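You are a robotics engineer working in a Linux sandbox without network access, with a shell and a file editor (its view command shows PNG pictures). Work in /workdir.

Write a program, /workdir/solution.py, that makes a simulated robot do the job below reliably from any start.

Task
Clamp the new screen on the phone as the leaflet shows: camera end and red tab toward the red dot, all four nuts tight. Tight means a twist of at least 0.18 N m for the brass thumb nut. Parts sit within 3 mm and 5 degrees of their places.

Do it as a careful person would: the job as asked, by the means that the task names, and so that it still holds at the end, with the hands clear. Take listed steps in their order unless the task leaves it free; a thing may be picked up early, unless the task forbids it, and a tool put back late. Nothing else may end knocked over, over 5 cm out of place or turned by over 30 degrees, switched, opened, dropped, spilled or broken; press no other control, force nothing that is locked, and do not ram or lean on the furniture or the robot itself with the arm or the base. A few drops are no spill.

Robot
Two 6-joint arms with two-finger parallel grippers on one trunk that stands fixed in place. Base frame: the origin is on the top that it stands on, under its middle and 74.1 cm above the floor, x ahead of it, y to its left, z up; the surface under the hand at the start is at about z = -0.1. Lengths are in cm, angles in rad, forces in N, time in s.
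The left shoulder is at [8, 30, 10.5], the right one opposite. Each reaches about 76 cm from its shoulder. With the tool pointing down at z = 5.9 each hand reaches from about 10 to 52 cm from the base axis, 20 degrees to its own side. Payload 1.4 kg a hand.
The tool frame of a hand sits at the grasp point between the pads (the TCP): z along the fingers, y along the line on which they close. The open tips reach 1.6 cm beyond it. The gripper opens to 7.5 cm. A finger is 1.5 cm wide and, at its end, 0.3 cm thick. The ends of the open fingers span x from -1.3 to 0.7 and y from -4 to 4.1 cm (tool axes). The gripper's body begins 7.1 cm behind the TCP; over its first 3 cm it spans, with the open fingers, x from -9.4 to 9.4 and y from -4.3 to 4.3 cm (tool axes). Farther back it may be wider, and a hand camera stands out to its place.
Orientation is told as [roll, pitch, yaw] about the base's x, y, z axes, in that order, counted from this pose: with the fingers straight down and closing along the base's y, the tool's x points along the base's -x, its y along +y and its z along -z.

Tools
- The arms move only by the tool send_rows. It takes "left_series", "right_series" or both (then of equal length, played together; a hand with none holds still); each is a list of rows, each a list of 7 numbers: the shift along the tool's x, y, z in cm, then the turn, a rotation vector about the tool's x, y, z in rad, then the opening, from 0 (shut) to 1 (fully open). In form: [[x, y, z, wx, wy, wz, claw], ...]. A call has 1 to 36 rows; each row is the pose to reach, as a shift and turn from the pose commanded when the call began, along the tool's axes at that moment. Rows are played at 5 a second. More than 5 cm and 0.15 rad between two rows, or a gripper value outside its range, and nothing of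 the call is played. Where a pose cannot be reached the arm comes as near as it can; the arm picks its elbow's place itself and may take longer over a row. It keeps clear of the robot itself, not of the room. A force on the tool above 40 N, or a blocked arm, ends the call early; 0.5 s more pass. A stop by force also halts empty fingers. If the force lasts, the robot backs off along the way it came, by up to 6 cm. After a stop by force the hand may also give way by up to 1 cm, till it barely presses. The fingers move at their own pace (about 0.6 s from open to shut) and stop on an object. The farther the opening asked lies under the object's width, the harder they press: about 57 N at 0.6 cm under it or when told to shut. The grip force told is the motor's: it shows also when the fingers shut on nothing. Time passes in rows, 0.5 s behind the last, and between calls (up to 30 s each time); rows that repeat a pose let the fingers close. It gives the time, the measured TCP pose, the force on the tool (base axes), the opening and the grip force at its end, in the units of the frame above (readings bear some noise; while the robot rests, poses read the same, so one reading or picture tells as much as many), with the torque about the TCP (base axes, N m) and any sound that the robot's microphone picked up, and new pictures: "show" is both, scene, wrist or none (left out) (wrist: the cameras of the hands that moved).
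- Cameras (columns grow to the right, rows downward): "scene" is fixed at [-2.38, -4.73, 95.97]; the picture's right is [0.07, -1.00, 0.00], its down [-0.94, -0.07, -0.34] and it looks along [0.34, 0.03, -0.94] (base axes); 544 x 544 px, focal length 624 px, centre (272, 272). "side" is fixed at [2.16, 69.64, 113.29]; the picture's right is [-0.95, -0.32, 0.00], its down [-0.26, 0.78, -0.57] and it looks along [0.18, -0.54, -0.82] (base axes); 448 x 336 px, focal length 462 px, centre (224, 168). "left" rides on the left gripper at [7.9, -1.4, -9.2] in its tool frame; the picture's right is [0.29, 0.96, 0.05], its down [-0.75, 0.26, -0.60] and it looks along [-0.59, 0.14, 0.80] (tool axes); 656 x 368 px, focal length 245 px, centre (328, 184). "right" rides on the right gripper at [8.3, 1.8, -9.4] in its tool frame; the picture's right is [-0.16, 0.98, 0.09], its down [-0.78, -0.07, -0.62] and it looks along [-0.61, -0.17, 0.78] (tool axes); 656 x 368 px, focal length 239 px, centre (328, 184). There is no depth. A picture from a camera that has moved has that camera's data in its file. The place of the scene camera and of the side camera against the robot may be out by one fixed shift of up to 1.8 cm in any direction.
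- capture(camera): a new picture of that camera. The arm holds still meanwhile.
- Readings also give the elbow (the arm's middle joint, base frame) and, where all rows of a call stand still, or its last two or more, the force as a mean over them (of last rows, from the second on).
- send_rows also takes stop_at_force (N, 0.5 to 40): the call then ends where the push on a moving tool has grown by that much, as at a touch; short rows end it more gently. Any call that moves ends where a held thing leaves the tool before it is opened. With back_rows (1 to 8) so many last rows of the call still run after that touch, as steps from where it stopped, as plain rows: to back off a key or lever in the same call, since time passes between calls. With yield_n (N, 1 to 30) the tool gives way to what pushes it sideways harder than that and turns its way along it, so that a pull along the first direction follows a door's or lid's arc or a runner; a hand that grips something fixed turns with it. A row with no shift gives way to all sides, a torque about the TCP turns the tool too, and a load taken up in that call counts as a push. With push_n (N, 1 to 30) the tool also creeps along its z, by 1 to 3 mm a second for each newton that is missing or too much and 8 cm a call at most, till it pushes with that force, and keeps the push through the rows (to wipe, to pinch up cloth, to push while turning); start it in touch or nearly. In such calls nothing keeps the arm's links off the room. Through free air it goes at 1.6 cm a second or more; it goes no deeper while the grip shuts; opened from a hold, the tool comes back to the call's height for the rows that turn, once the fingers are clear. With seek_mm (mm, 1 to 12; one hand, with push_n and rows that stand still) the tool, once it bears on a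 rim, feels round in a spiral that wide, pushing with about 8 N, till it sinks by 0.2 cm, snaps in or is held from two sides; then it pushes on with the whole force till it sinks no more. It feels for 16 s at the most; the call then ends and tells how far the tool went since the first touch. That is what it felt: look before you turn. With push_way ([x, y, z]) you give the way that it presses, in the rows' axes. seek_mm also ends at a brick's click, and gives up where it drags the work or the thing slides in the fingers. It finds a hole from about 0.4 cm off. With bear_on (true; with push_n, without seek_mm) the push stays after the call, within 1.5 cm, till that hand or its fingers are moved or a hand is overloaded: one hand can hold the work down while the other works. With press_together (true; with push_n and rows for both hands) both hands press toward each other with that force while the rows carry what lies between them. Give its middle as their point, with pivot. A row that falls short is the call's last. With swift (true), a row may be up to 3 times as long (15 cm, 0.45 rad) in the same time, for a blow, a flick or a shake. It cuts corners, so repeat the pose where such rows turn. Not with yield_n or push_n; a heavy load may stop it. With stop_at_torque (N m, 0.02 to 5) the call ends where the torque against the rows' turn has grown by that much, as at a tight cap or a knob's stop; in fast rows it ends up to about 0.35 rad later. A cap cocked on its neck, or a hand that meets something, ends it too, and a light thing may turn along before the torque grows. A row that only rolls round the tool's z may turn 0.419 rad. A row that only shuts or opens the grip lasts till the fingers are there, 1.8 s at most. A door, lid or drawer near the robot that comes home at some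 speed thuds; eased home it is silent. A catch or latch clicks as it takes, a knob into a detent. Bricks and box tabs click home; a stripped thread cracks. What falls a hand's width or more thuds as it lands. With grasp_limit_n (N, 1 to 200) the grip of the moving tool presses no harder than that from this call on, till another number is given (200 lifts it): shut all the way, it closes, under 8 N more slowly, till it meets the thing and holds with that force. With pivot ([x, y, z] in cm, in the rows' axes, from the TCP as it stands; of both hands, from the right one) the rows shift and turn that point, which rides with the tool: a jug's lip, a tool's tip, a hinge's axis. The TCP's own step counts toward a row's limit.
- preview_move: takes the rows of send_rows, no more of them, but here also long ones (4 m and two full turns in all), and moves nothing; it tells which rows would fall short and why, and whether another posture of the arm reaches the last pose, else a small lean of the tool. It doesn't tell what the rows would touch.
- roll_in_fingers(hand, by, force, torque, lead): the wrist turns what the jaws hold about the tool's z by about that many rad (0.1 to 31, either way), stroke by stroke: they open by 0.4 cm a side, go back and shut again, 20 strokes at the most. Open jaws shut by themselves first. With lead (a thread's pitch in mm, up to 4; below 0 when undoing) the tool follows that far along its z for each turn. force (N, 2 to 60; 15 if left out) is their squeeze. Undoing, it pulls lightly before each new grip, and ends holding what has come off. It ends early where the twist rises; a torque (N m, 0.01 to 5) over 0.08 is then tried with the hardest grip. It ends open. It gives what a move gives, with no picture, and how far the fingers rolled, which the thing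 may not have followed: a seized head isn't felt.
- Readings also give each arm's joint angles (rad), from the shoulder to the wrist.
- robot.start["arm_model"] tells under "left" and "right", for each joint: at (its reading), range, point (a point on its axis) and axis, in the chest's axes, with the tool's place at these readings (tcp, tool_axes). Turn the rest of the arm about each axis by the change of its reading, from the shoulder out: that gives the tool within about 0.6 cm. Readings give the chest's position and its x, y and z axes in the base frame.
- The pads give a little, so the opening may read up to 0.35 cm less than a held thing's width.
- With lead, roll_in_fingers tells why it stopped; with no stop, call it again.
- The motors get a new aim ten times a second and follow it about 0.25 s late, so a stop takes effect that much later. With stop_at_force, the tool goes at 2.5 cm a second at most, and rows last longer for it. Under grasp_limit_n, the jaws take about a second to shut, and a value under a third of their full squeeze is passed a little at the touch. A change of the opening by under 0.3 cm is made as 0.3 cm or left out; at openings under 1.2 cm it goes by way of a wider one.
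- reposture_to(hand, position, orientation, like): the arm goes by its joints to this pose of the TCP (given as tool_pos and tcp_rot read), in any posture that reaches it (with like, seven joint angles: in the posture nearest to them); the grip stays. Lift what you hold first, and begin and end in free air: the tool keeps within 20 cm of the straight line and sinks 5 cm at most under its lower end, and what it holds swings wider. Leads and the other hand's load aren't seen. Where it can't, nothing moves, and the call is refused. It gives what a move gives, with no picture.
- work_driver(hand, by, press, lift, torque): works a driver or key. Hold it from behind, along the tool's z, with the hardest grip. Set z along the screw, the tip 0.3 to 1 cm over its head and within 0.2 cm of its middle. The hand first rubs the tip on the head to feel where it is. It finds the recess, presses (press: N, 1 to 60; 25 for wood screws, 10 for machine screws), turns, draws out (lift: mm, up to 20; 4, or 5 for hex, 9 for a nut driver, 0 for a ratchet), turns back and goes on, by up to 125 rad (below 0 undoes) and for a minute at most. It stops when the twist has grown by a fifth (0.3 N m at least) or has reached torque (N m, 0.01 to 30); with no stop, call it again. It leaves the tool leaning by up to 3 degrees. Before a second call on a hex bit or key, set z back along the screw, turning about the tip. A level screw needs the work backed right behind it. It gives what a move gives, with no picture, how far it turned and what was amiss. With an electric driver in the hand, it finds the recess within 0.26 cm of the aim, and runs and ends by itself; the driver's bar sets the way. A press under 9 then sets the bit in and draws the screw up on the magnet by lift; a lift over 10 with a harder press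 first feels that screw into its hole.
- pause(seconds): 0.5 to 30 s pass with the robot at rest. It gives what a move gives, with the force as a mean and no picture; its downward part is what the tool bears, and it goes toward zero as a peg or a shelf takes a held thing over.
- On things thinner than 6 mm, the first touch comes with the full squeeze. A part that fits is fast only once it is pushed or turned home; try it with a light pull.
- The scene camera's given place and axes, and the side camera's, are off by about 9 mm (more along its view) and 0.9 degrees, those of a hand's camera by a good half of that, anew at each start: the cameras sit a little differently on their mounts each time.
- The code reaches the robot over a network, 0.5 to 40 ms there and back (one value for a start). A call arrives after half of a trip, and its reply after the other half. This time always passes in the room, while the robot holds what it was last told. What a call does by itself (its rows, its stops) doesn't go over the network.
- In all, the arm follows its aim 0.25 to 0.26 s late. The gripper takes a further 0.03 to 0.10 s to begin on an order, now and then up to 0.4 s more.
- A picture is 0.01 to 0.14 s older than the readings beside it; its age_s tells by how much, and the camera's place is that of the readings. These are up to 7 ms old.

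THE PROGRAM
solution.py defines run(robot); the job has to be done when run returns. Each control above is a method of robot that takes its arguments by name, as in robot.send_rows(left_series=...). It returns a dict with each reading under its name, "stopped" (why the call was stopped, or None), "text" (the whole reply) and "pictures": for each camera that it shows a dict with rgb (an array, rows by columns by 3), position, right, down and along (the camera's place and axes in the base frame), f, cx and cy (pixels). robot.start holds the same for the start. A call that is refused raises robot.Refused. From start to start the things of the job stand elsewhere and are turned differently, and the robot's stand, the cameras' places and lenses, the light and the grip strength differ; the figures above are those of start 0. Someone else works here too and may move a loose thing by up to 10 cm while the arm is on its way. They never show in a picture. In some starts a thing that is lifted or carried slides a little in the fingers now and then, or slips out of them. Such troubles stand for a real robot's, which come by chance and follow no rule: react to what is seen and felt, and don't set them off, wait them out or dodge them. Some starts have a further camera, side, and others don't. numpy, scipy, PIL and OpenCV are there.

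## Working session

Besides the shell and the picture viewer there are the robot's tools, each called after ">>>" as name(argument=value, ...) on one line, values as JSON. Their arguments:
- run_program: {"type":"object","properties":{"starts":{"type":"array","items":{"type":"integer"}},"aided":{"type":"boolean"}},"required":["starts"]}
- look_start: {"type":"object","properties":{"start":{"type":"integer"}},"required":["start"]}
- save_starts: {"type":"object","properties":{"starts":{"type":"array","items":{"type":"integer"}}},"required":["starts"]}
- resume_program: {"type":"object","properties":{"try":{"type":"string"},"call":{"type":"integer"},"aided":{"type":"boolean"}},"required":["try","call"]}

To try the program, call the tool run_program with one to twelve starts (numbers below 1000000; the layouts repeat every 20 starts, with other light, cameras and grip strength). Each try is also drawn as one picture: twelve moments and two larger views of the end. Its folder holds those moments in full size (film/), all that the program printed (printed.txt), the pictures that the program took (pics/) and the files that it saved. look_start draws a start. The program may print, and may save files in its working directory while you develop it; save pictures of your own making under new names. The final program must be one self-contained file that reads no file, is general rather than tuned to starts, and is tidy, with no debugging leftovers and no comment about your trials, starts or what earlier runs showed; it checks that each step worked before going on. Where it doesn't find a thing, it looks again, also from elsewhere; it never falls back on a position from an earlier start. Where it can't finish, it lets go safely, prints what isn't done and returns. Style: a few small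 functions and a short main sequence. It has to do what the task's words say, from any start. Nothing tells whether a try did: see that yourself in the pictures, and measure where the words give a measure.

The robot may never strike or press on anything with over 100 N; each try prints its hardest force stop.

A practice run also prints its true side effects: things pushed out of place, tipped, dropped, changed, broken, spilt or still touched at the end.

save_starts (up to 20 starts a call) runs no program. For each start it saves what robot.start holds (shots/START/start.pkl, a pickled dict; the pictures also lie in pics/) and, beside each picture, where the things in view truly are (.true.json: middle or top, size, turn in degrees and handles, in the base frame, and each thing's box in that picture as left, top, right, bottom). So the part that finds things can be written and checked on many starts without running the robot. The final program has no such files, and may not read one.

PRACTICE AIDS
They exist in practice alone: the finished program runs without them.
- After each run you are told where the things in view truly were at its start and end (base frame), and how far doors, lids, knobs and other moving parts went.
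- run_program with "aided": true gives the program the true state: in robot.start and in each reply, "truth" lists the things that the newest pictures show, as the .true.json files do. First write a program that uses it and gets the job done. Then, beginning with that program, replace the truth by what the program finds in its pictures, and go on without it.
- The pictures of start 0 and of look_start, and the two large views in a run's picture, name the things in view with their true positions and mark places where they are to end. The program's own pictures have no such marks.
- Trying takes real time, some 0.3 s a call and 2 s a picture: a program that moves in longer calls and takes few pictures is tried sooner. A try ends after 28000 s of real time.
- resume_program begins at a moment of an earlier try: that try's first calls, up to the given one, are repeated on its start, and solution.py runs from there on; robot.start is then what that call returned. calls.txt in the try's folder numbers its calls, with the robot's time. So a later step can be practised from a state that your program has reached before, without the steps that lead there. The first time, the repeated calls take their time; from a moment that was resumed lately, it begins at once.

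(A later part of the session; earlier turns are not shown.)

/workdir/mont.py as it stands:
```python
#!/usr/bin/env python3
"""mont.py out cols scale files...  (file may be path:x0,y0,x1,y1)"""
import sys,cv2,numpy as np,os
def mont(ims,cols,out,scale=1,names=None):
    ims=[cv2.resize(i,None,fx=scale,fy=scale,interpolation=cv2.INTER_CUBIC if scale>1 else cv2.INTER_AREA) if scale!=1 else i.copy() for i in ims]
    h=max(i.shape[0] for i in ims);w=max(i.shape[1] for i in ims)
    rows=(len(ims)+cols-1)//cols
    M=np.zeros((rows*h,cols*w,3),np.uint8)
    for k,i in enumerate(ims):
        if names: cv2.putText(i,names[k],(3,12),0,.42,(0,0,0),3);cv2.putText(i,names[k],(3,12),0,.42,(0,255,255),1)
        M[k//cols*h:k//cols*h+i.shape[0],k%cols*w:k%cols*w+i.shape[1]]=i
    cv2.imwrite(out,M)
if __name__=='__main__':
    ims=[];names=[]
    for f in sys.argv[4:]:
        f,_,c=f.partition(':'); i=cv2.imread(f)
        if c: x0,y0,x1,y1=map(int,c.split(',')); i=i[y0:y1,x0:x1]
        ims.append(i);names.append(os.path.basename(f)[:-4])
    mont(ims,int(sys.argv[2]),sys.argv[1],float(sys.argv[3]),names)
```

View /workdir/v/m.png

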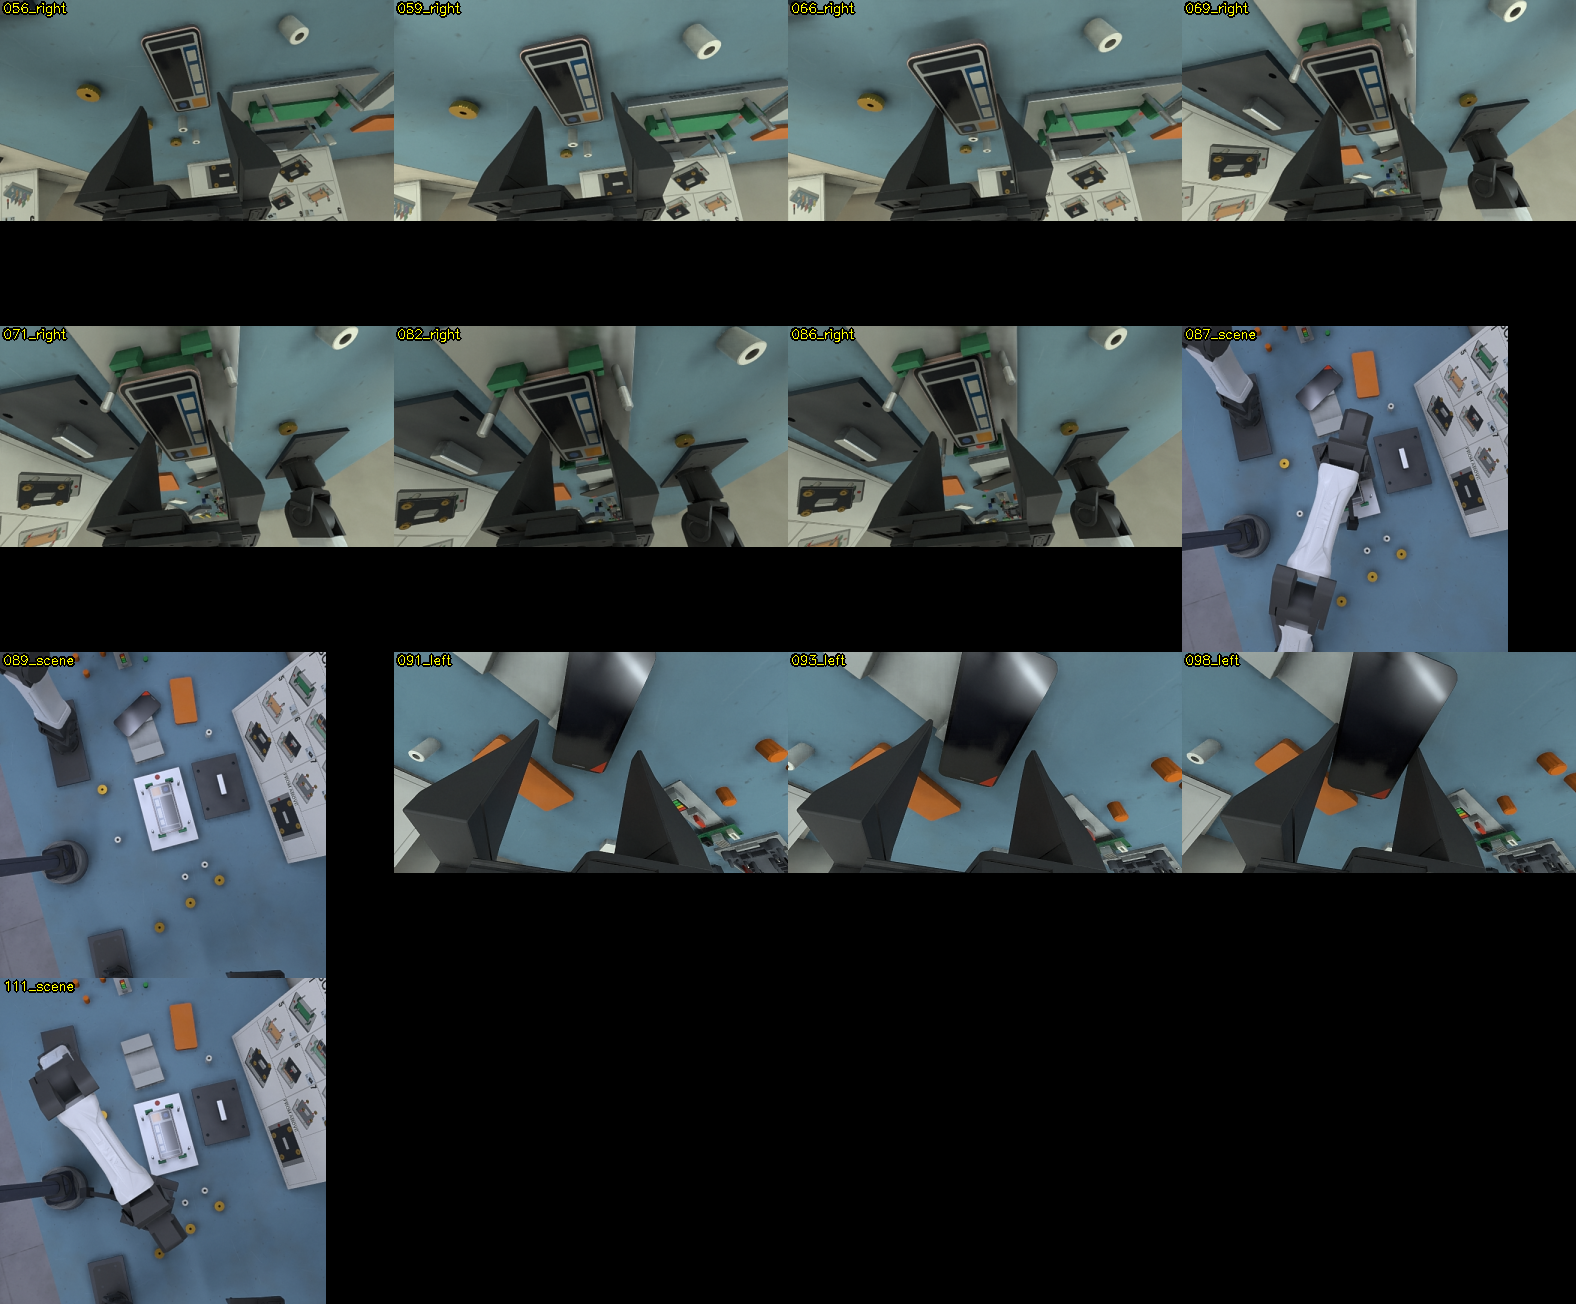

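View /workdir/runs/056_start163/film.png

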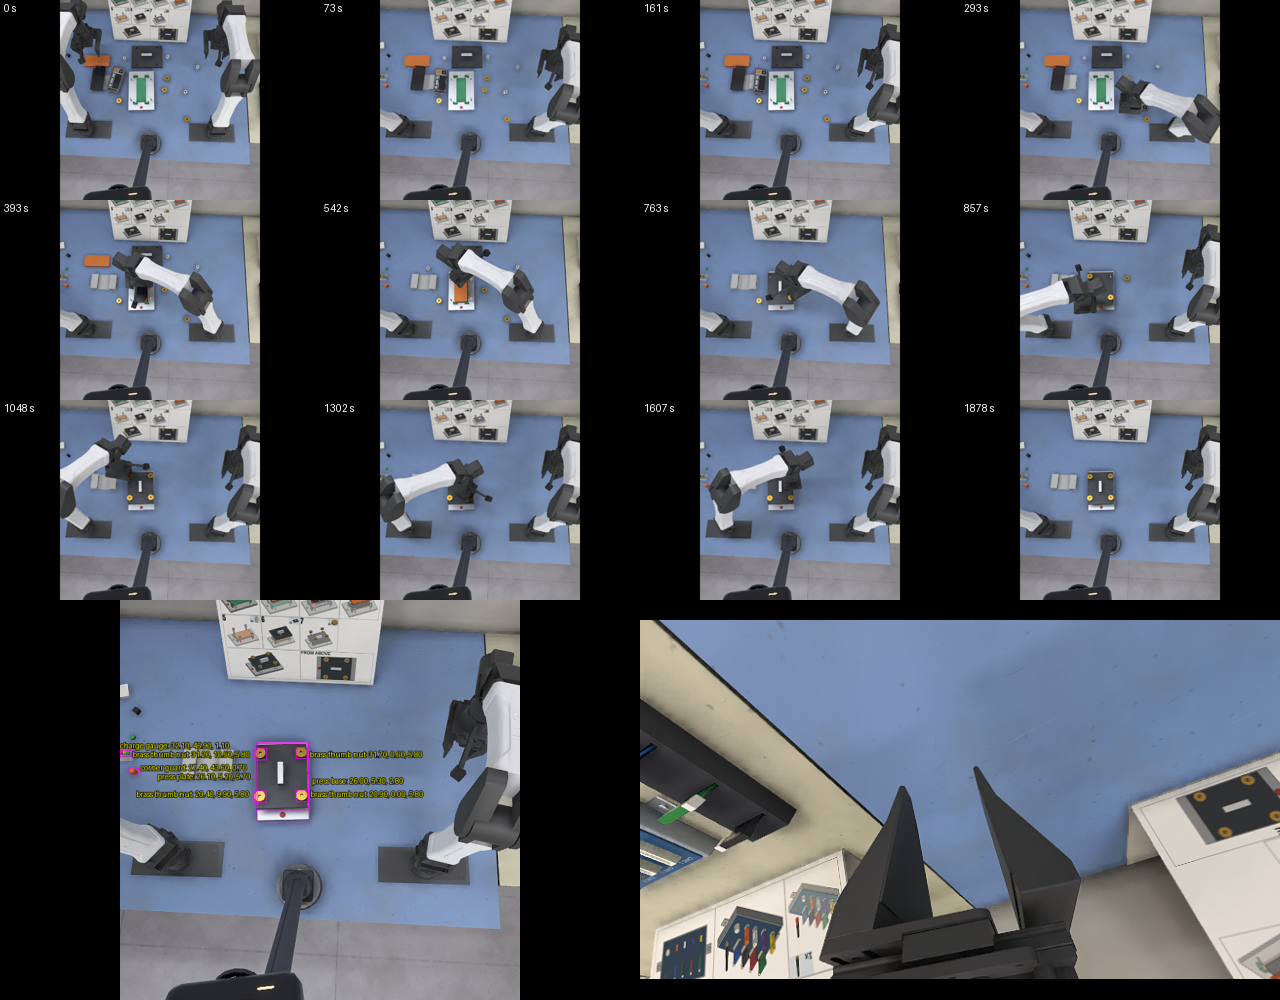

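View /workdir/runs/056_start159/film.png

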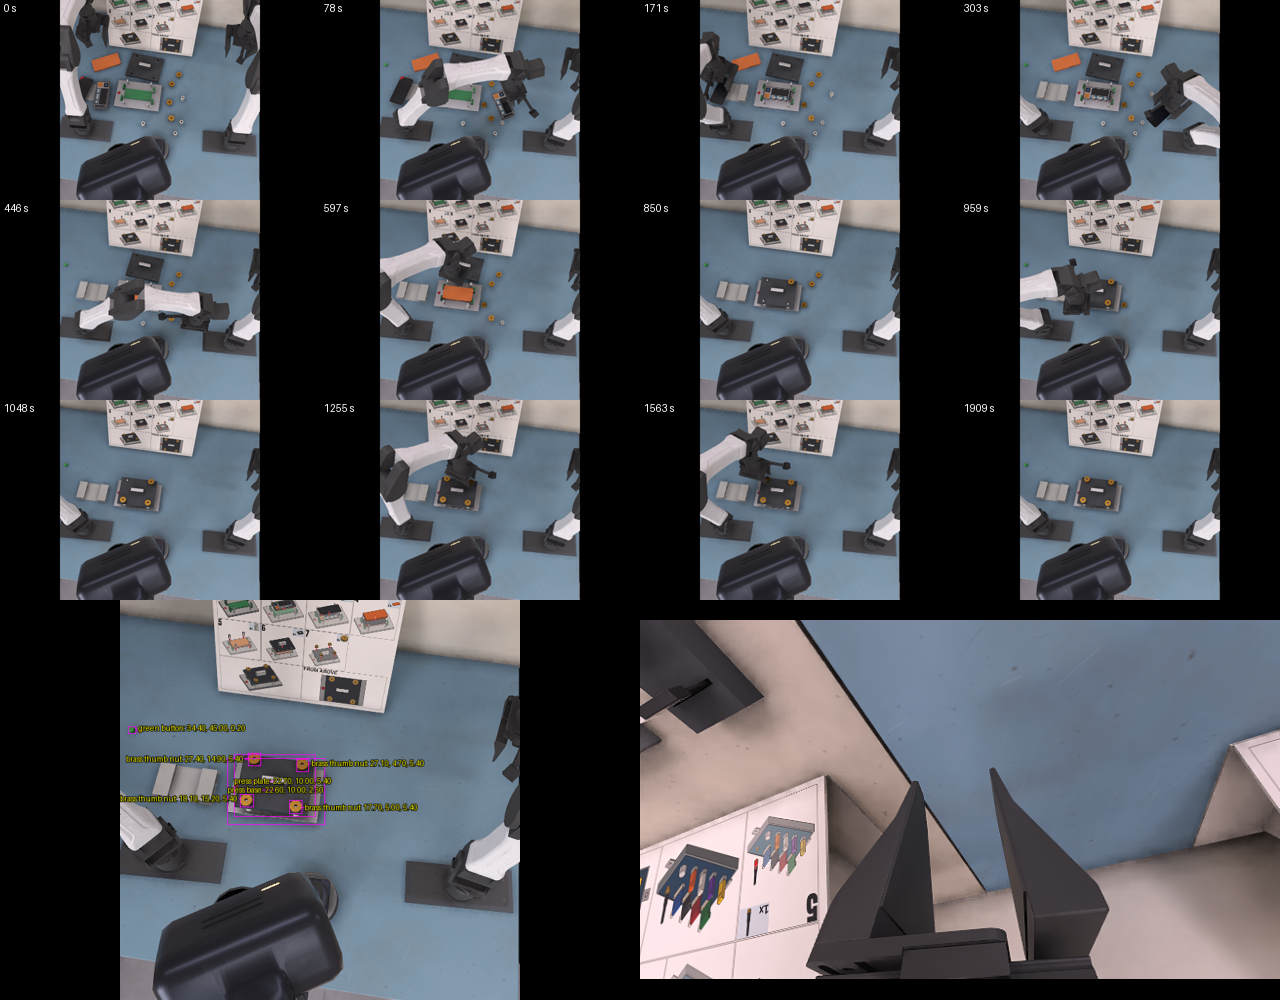

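```bash
cd /workdir && P=runs/056_start156/pics; ./mont.py v/m.png 2 1 $P/257_right.png $P/267_right.png $P/268_scene.png $(ls $P/*.png | awk -F/ '{split($NF,a,"_"); if (a[1]+0>280 && a[1]+0<300) print a[1]+0, $0}' | sort -n | cut -d' ' -f2 | head -1); sed -n '110,116p;240,245p' runs/056_start156/calls.txt | cut -c1-160; for r in runs/056_*; do echo $r $(grep -c "left the tool" $r/printed.txt) $(grep -c "out of reach" $r/printed.txt) $(grep -c "holds the" $r/printed.txt); done
```

```text
110 151.8 s preview_move
111 151.8 s preview_move
112 151.8 s preview_move
113 151.9 s preview_move
114 151.9 s preview_move
115 151.9 s preview_move
116 152.0 s preview_move
240 186.2 s send_rows
241 187.2 s send_rows
242 187.2 s capture
243 188.4 s send_rows
244 190.0 s send_rows
245 190.0 s capture
runs/056_start156 0 0 0
runs/056_start157 0 2 0
runs/056_start158 1 0 0
runs/056_start159 5 4 0
runs/056_start160 0 0 0
runs/056_start161 0 0 0
runs/056_start162 0 0 0
runs/056_start163 2 0 2
runs/056_start164 0 0 0
runs/056_start165 0 0 0
runs/056_start166 0 0 0
runs/056_start167 1 0 0
```

View /workdir/v/m.png

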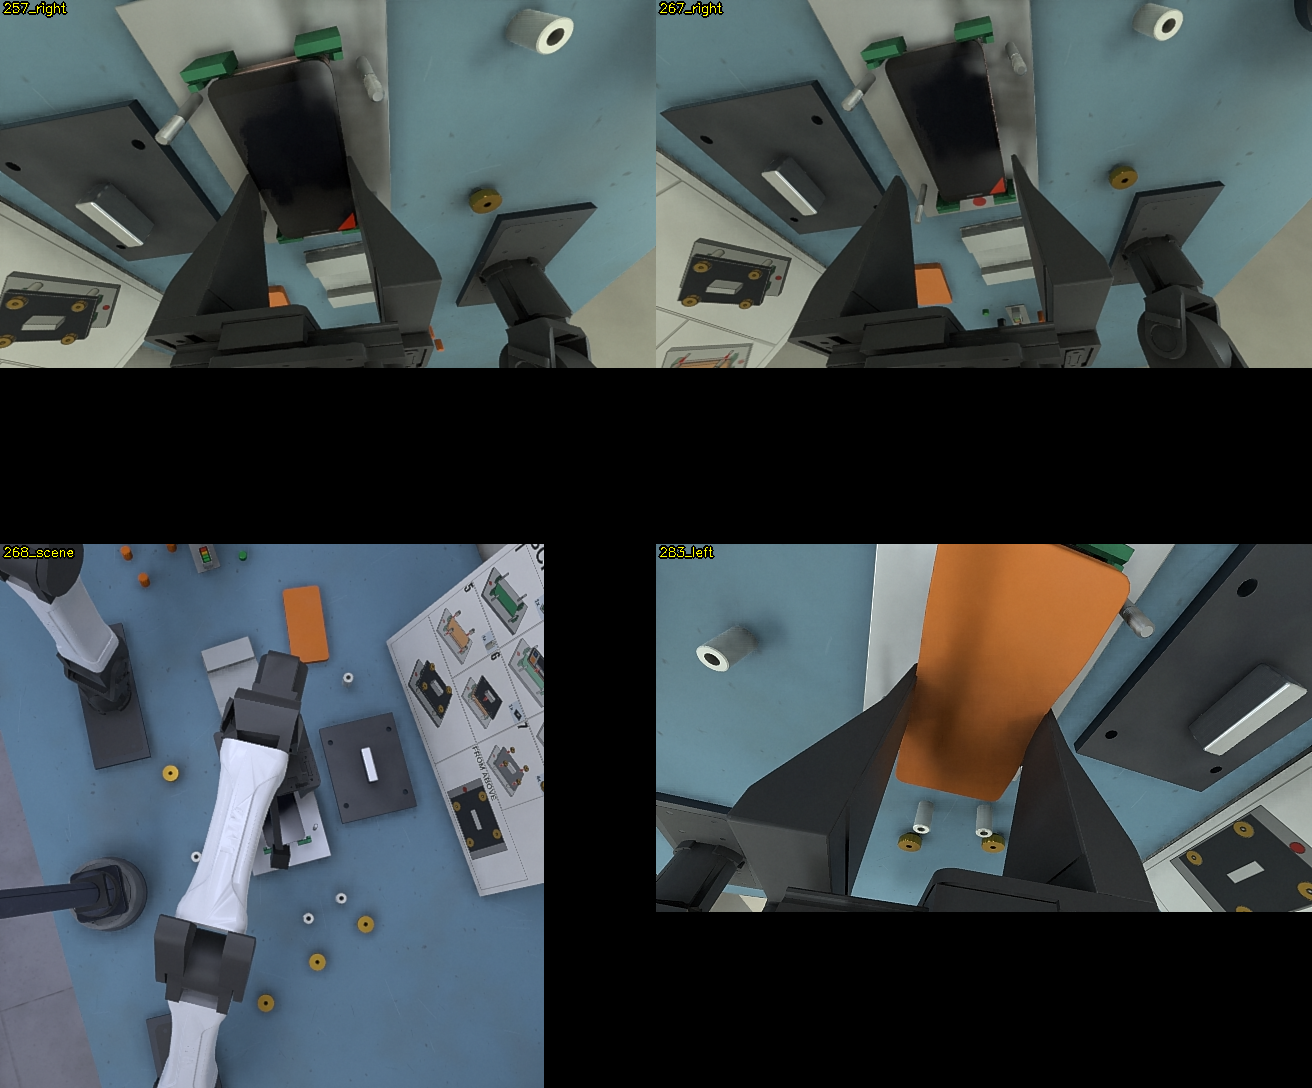

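```bash
cd /workdir && grep -n "check_free" src/*.py; R=runs/056_start163; awk '{print $4}' $R/calls.txt | head -620 | uniq -c | awk '{n+=$1; printf "%s*%s@%d ", substr($2,1,4),$1,n}'; echo; ls $R/pics/*.png | xargs -n1 basename | sort -n | head -130 | sed 's/.png//' | tr '\n' ' '; cat src/55_travel.py | grep -v '#DEV$'
```

```text
src/40_arm.py:160:    def check_free(self):
src/55_travel.py:30:    arm.check_free()
src/70_handling.py:115:        arm.check_free()
send*2@2 capt*4@6 send*1@7 capt*1@8 send*1@9 capt*1@10 send*1@11 capt*2@13 send*2@15 capt*1@16 send*1@17 capt*1@18 send*1@19 capt*2@21 send*1@22 capt*2@24 send*1@25 capt*1@26 send*1@27 capt*1@28 send*3@31 paus*1@32 repo*1@33 paus*1@34 repo*1@35 send*2@37 capt*2@39 send*1@40 capt*1@41 send*1@42 capt*1@43 send*6@49 capt*2@51 send*1@52 capt*1@53 send*1@54 capt*1@55 send*6@61 capt*2@63 send*2@65 capt*1@66 send*1@67 capt*1@68 send*7@75 capt*2@77 send*1@78 capt*1@79 send*1@80 capt*2@82 send*2@84 capt*1@85 send*1@86 capt*1@87 send*5@92 capt*2@94 send*1@95 capt*1@96 send*1@97 capt*1@98 send*4@102 capt*2@104 send*1@105 capt*1@106 send*1@107 capt*1@108 send*4@112 capt*1@113 send*8@121 capt*1@122 send*2@124 capt*1@125 send*1@126 capt*1@127 send*4@131 capt*1@132 send*1@133 capt*1@134 send*2@136 capt*1@137 send*12@149 capt*1@150 send*2@152 capt*2@154 send*1@155 capt*1@156 send*1@157 capt*1@158 send*1@159 capt*1@160 send*3@163 capt*1@164 send*7@171 capt*1@172 send*2@174 capt*1@175 send*1@176 capt*1@177 send*5@182 capt*1@183 send*1@184 capt*1@185 send*2@187 capt*1@188 send*15@203 capt*1@204 send*2@206 capt*2@208 send*2@210 capt*1@211 send*1@212 capt*1@213 send*3@216 capt*1@217 send*1@218 capt*1@219 send*2@221 capt*1@222 send*4@226 capt*1@227 send*7@234 capt*2@236 send*2@238 capt*1@239 send*1@240 capt*1@241 send*6@247 capt*1@248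 send*4@252 capt*1@253 send*1@254 capt*1@255 send*1@256 capt*1@257 send*21@278 capt*2@280 send*2@282 capt*1@283 send*1@284 capt*1@285 send*1@286 capt*1@287 send*1@288 capt*1@289 send*1@290 capt*1@291 send*4@295 capt*1@296 send*4@300 capt*1@301 send*1@302 capt*1@303 send*2@305 capt*1@306 send*15@321 capt*2@323 send*1@324 capt*1@325 send*1@326 capt*1@327 send*5@332 capt*1@333 send*4@337 capt*1@338 send*1@339 capt*1@340 send*1@341 capt*1@342 send*14@356 capt*2@358 send*2@360 capt*1@361 send*1@362 capt*1@363 send*6@369 capt*1@370 send*5@375 capt*1@376 send*1@377 capt*1@378 send*1@379 capt*1@380 send*27@407 capt*2@409 send*1@410 capt*1@411 send*1@412 capt*1@413 send*1@414 capt*1@415 send*1@416 capt*1@417 send*5@422 capt*1@423 send*1@424 paus*1@425 repo*1@426 paus*1@427 repo*1@428 send*2@430 capt*1@431 send*1@432 capt*1@433 send*1@434 capt*1@435 send*1@436 capt*1@437 send*1@438 capt*1@439 send*3@442 capt*1@443 send*1@444 capt*1@445 send*2@447 capt*1@448 send*16@464 capt*2@466 prev*36@502 send*2@504 capt*1@505 send*1@506 capt*1@507 send*5@512 capt*1@513 send*5@518 capt*1@519 send*1@520 capt*1@521 send*2@523 capt*1@524 send*9@533 capt*2@535 send*2@537 capt*1@538 send*1@539 capt*1@540 send*5@545 capt*1@546 send*4@550 capt*1@551 send*1@552 capt*1@553 send*2@555 capt*1@556 send*12@568 capt*2@570 send*1@571 capt*1@572 send*1@573 capt*1@574 send*6@580 capt*1@581 send*5@586 capt*1@587 send*1@588 capt*1@589 send*1@590 capt*1@591 send*7@598 capt*2@600 send*2@602 capt*1@603 send*1@604 capt*1@605 send*6@611 capt*1@612 send*4@616 capt*1@617 send*1@618 capt*1@619 send*1@620 
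000_left 000_right 000_scene 000_side 004_scene 005_scene 006_scene 007_right 009_right 012_right 015_right 016_left 020_left 022_left 025_left 026_scene 029_scene 030_scene 033_left 035_left 048_scene 049_scene 052_left 054_left 063_scene 064_scene 067_left 069_left 078_scene 079_scene 083_right 085_right 095_scene 096_scene 099_left 101_scene 102_scene 106_right 108_right 116_scene 117_scene 119_left 121_left 127_scene 128_scene 130_left 132_left 138_left 148_scene 151_right 153_right 159_right 161_right 164_right 178_right 181_right 182_scene 184_scene 186_left 188_left 192_left 201_scene 204_right 206_right 213_right 215_right 218_right 235_right 238_right 239_scene 242_left 244_left 248_left 251_left 254_left 259_left 267_left 268_scene 271_right 273_right 280_right 286_right 288_right 290_right 313_right 314_scene 317_left 319_left 321_scene 323_right 325_right 330_right 335_right 337_right 340_right 357_right 358_scene 360_right 362_right 368_right 373_right 375_right 377_right 393_right 394_scene 397_left 399_left 406_left 412_left 414_left 417_left 446_left 447_scene 449_left 451_left 453_left 455_left 461_left 469_scene 471_left 473_left 475_left 477_left 481_left 483_left 486_left 504_left 505_scene 544_right 546_right # ---------------------------------------------------------------- getting about

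def above(arm, tool, height):
    """A pose raised to at least this height, and out from under the upper arm."""
    outward = (tool[:2, 3] - arm.points[0, :2]) * max(0, 15 / arm.reach(tool) - 1)
    return frame([*outward, max(0, height - tool[2, 3])]) @ tool


def travel(room, arm, goal):
    """Go up, across and down to the goal, round anything tall, with the other arm out of the way."""
    if goal is not arm.berth:
        park(room, room.other[arm])
    sag = 4 if arm.load and arm.load.kind is PLATE else 0
    height, width, ends = room.survey.bench + 11 + sag, 7.5 * arm.claw or arm.width, (arm.pose(), goal)
    first, last = (above(arm, pose, height) for pose in ends)
    wanted = min(1.8, room.clearance(arm, [arm.solve(pose)[0] for pose in (first, last)], width, ends)) - 0.3
    detours = [[]] + [[arm.swung(bearing, reach, height, twist)] for twist in (0, 1.3, -1.3) for reach in (28, 21, 36)
                      for bearing in np.linspace(arm.bearing(first), arm.bearing(last), 3)]

    def lack(detour):
        path = arm.path([*detour, last], 5, arm.solve(first)[0])
        inside = min(arm.reach(first), arm.reach(last), 19) - 1 - min(arm.reach(arm.pose(joints)) for joints in path)
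        return max(inside / 4, wanted - room.clearance(arm, path, width, ends))

    missing, detour = cheapest(((lack(detour), detour) for detour in detours), 0)
    if missing > 1.5 and goal is not arm.berth:
        raise Trouble(f"the {arm.side} arm has no clear way")
    arm.move(first, first, *detour, last, goal)
    arm.check_free()


def park(room, *arms):
    for arm in arms:
        if not arm.parked:
            travel(room, arm, arm.berth)
            arm.parked = True


def views(room):
    """Pictures of the bench from ever more places, each with the middle and span of what it shows."""
    yield room.scene(),
    park(room, *room.arms)
    yield room.scene(),
    for (bearing, reach, twist), arm in product(((0.5, 24, 0), (0, 22, 1.3), (0, 22, -1.3), (0, 36, 0), (1, 24, 0),
                                                (0.6, 34, 0), (1, 22, 1.3), (-0.4, 24, 0)), room.arms[::-1]):
        inward = -np.sign(arm.points[0, 1])
        tool = arm.swung(inward * bearing, reach, room.survey.bench + 12, inward * twist)
        if room.strain(arm, tool, arm.width) < 8:
            travel(room, arm, tool)
            yield arm.look(), tool[:2, 3], 24
            yield room.scene(),


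def find(room, kind):
    """How a thing of this kind lies, and where; it is looked for from other places until it shows."""
    for count, (photo, *area) in enumerate(views(room)):
        room.note(photo, PARTS[PARTS.index(kind):] if kind in PARTS and not area else [kind], *area)
        if count and not any(room.sightings[state] for state in states(kind)):
            room.note(photo, states(kind)[1:], *area)
        for state in states(kind)[::-1]:
            if room.sightings[state]:
                pose = room.sightings[state][0][1]
                return state, next(other for other in (room.measured.get(state, pose), pose) if apart(pose, other) < 3)
    room.mistaken = []
    raise Trouble(f"no {kind.name} is to be seen")


def see_base(room, arm, photo):
    """The pose of the base in a picture of the hand's camera, which also improves the survey."""
    survey, solids = room.survey, room.assembly([PLATE])
    fit = photo.fit(solids, survey.base, survey.scale, [0.5] * 3 + [0.02, 0.02, 0.03], reaches=(10, 8, 5, 3, 2, 2))
    if fit.share < 0.6:
        start = photo.slide(solids, scaled(inv(photo.pose) @ survey.base, 1 / survey.scale), 4)
        wide = photo.fit(solids, survey.base, survey.scale, [2] * 3 + [0.1] * 3, start, (20, 14, 10, 8, 5, 3, 2, 2))
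        fit = max(fit, wide, key=lambda fit: fit.count)
    if fit.share < 0.45:
        raise Trouble("the base is not where it was")
    if not room.open_seats(PLATE):      # the plate has play on the studs, so it must not have the last word
        fit = photo.fit(room.assembly(), fit.pose, survey.scale, [0.1, 0.1, 0.02, 0.002, 0.002, 0.01], reaches=(3, 2, 2))
    view = inv(photo.pose) @ fit.pose
    survey.update(arm, view)
    room.sightings[BASE] = [(1, survey.base)]
    return arm.pose() @ arm.mount @ view


def get_bearings(room):
    """Find leaflet and base, and learn from several views of the base where the hands and cameras truly are."""
    room.scene_error = np.eye(4)
    park(room, *room.arms)
    find(room, LEAFLET)
    guess, photo = find(room, BASE)[1], room.scene()
    ray = (photo.fit(BASE.solids, guess, 1, [2, 2, 10, 0.001, 0.001, 0.1]).pose - photo.pose)[:3, 3]
    scale = (guess - photo.pose)[2, 3] / ray[2]
    survey = room.survey = Survey(room.arms, guess, scale)
    for arm in room.arms[::-1]:
        arm.calibrate()
        for twist in (0, 1.2, -1.2):
            tools = [tool_at(survey.base[:3, 3] + (8 if twist else 10) * UP, arm.bearing(survey.base) + twist * share)
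                     @ frame([back, aside, 0]) for share in (1, 0.5) for back in (3.5, 0) for aside in (0, 3, -3)]
            studs = [room.seat_pose(seat) for seat in STUD.seats]
            travel(room, arm, cheapest(((-room.clearance(arm, [arm.solve(tool)[0]], 7.5, studs), tool) for tool in tools), -3)[1])
            see_base(room, arm, arm.look())
            fit = photo.fit(BASE.solids, guess, survey.scale, [2, 2, 4, 0.001, 0.001, 0.1])
            error = frame((survey.base - fit.pose)[:3, 3])
            room.sightings[LEAFLET] = [(1, error @ inv(room.scene_error) @ room.sightings[LEAFLET][0][1])]
            room.scene_error = error
    room.untouched, photo.pose = photo, room.scene_error @ photo.pose
    return True
```

```bash
cd /workdir && P=runs/056_start163/pics; ./mont.py v/m.png 4 0.62 $P/{048_scene,054_left,069_left,085_right,099_left,101_scene,108_right,116_scene,121_left,127_scene,132_left,138_left}.png; sed -n '90,104p' runs/056_start163/calls.txt
```

```text
90 207.6 s send_rows
91 215.4 s send_rows
92 218.7 s send_rows
93 218.7 s capture
94 220.6 s capture
95 229.3 s send_rows
96 229.3 s capture
97 231.9 s send_rows
98 231.9 s capture
99 234.9 s send_rows
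100 237.8 s send_rows
101 240.7 s send_rows
102 244.9 s send_rows
103 244.9 s capture
104 246.7 s capture
```

View /workdir/v/m.png

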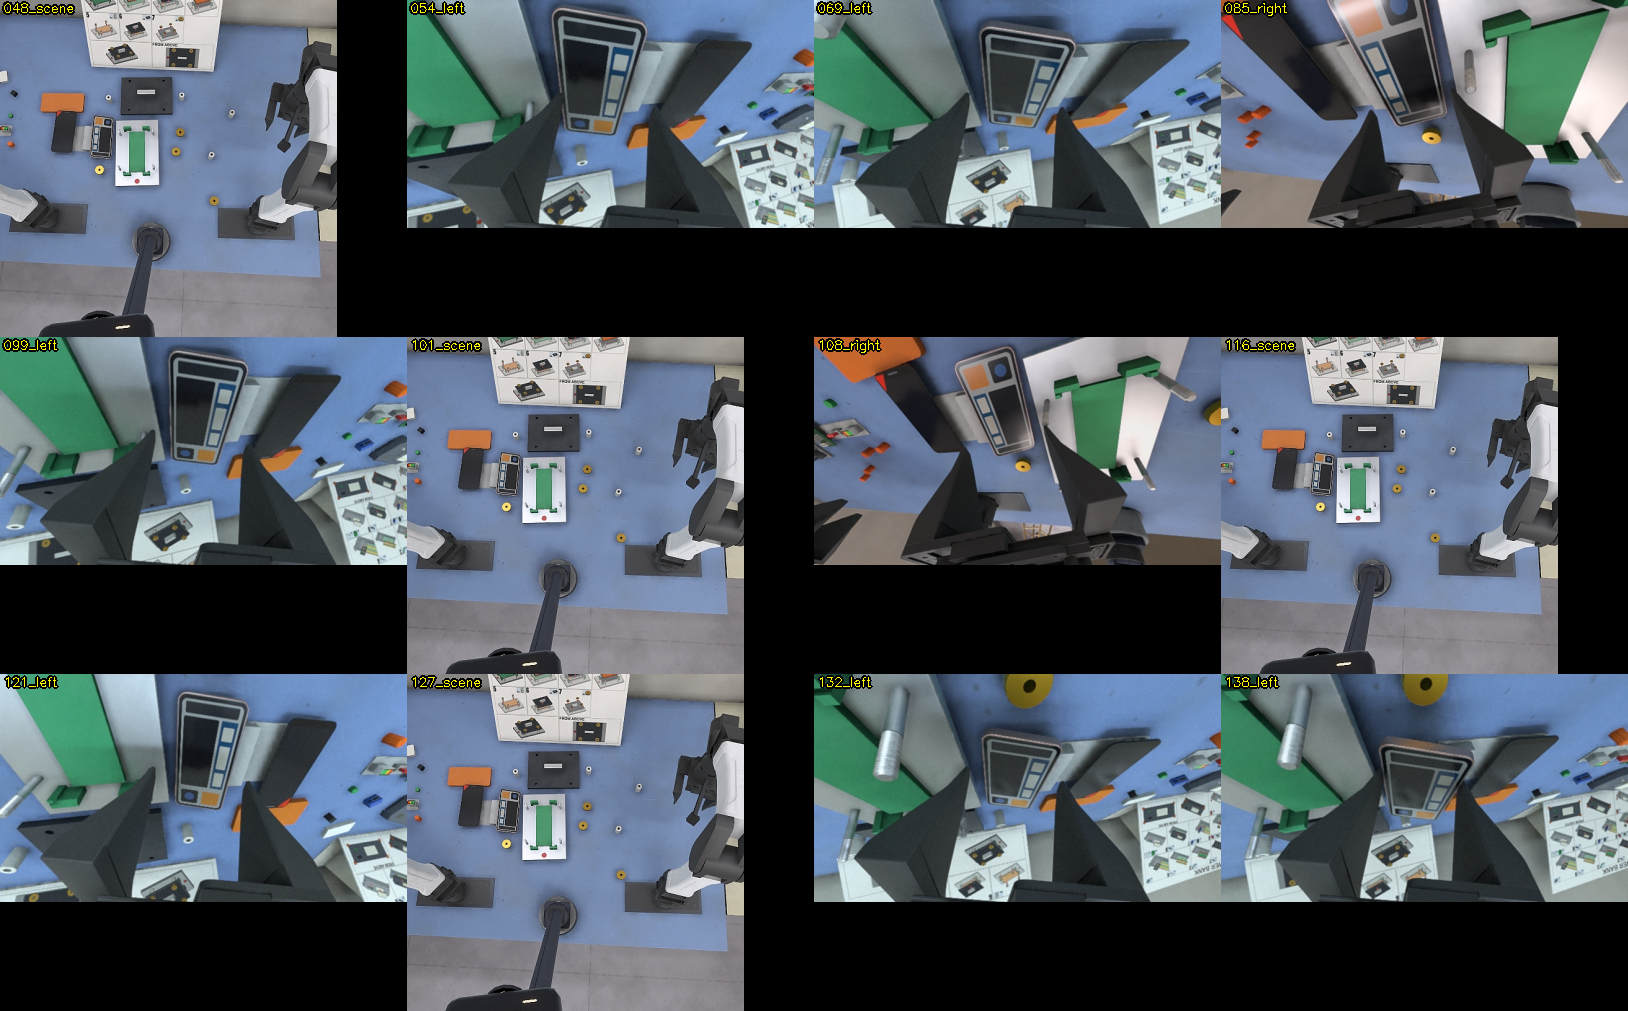

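```bash
cd /workdir && cmp solution.py runs/056_start167/solution.py && echo "identical to the tried file"; grep -nE 'open\(|imwrite|imread|pickle|truth|DEV|TODO|debug|np\.(load|save)|start [0-9]' solution.py; grep -nE '^(import|from) ' solution.py; grep -n 'print(' solution.py; head -14 solution.py
```

```text
identical to the tried file
5:import re
6:from collections import defaultdict, namedtuple
7:from contextlib import suppress
8:from functools import cache
9:from itertools import cycle, groupby, product
11:import cv2
12:import numpy as np
13:from numpy.linalg import inv, norm
14:from scipy.spatial.distance import cdist
15:from scipy.spatial.transform import Rotation
1546:                print(f"Trying again, as {trouble}.")
1565:        print("The screen is clamped; the nuts are tight at", *(f"{twist:.2f}" for twist in room.tightness.values()), "N m.")
1567:        print(f"Giving up, as {trouble}. Not done: {', '.join(dict.fromkeys(step[0] for step in steps))}.")
1571:        print(f"Not done: clearing the hands, as {trouble}.")
"""Clamp the new screen on the phone: phone, screen, pad, sleeves, plate, nuts.

Lengths are in cm and angles in rad; a pose is a 4 x 4 matrix.
"""
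import re
from collections import defaultdict, namedtuple
from contextlib import suppress
from functools import cache
from itertools import cycle, groupby, product

import cv2
import numpy as np
from numpy.linalg import inv, norm
from scipy.spatial.distance import cdist
```

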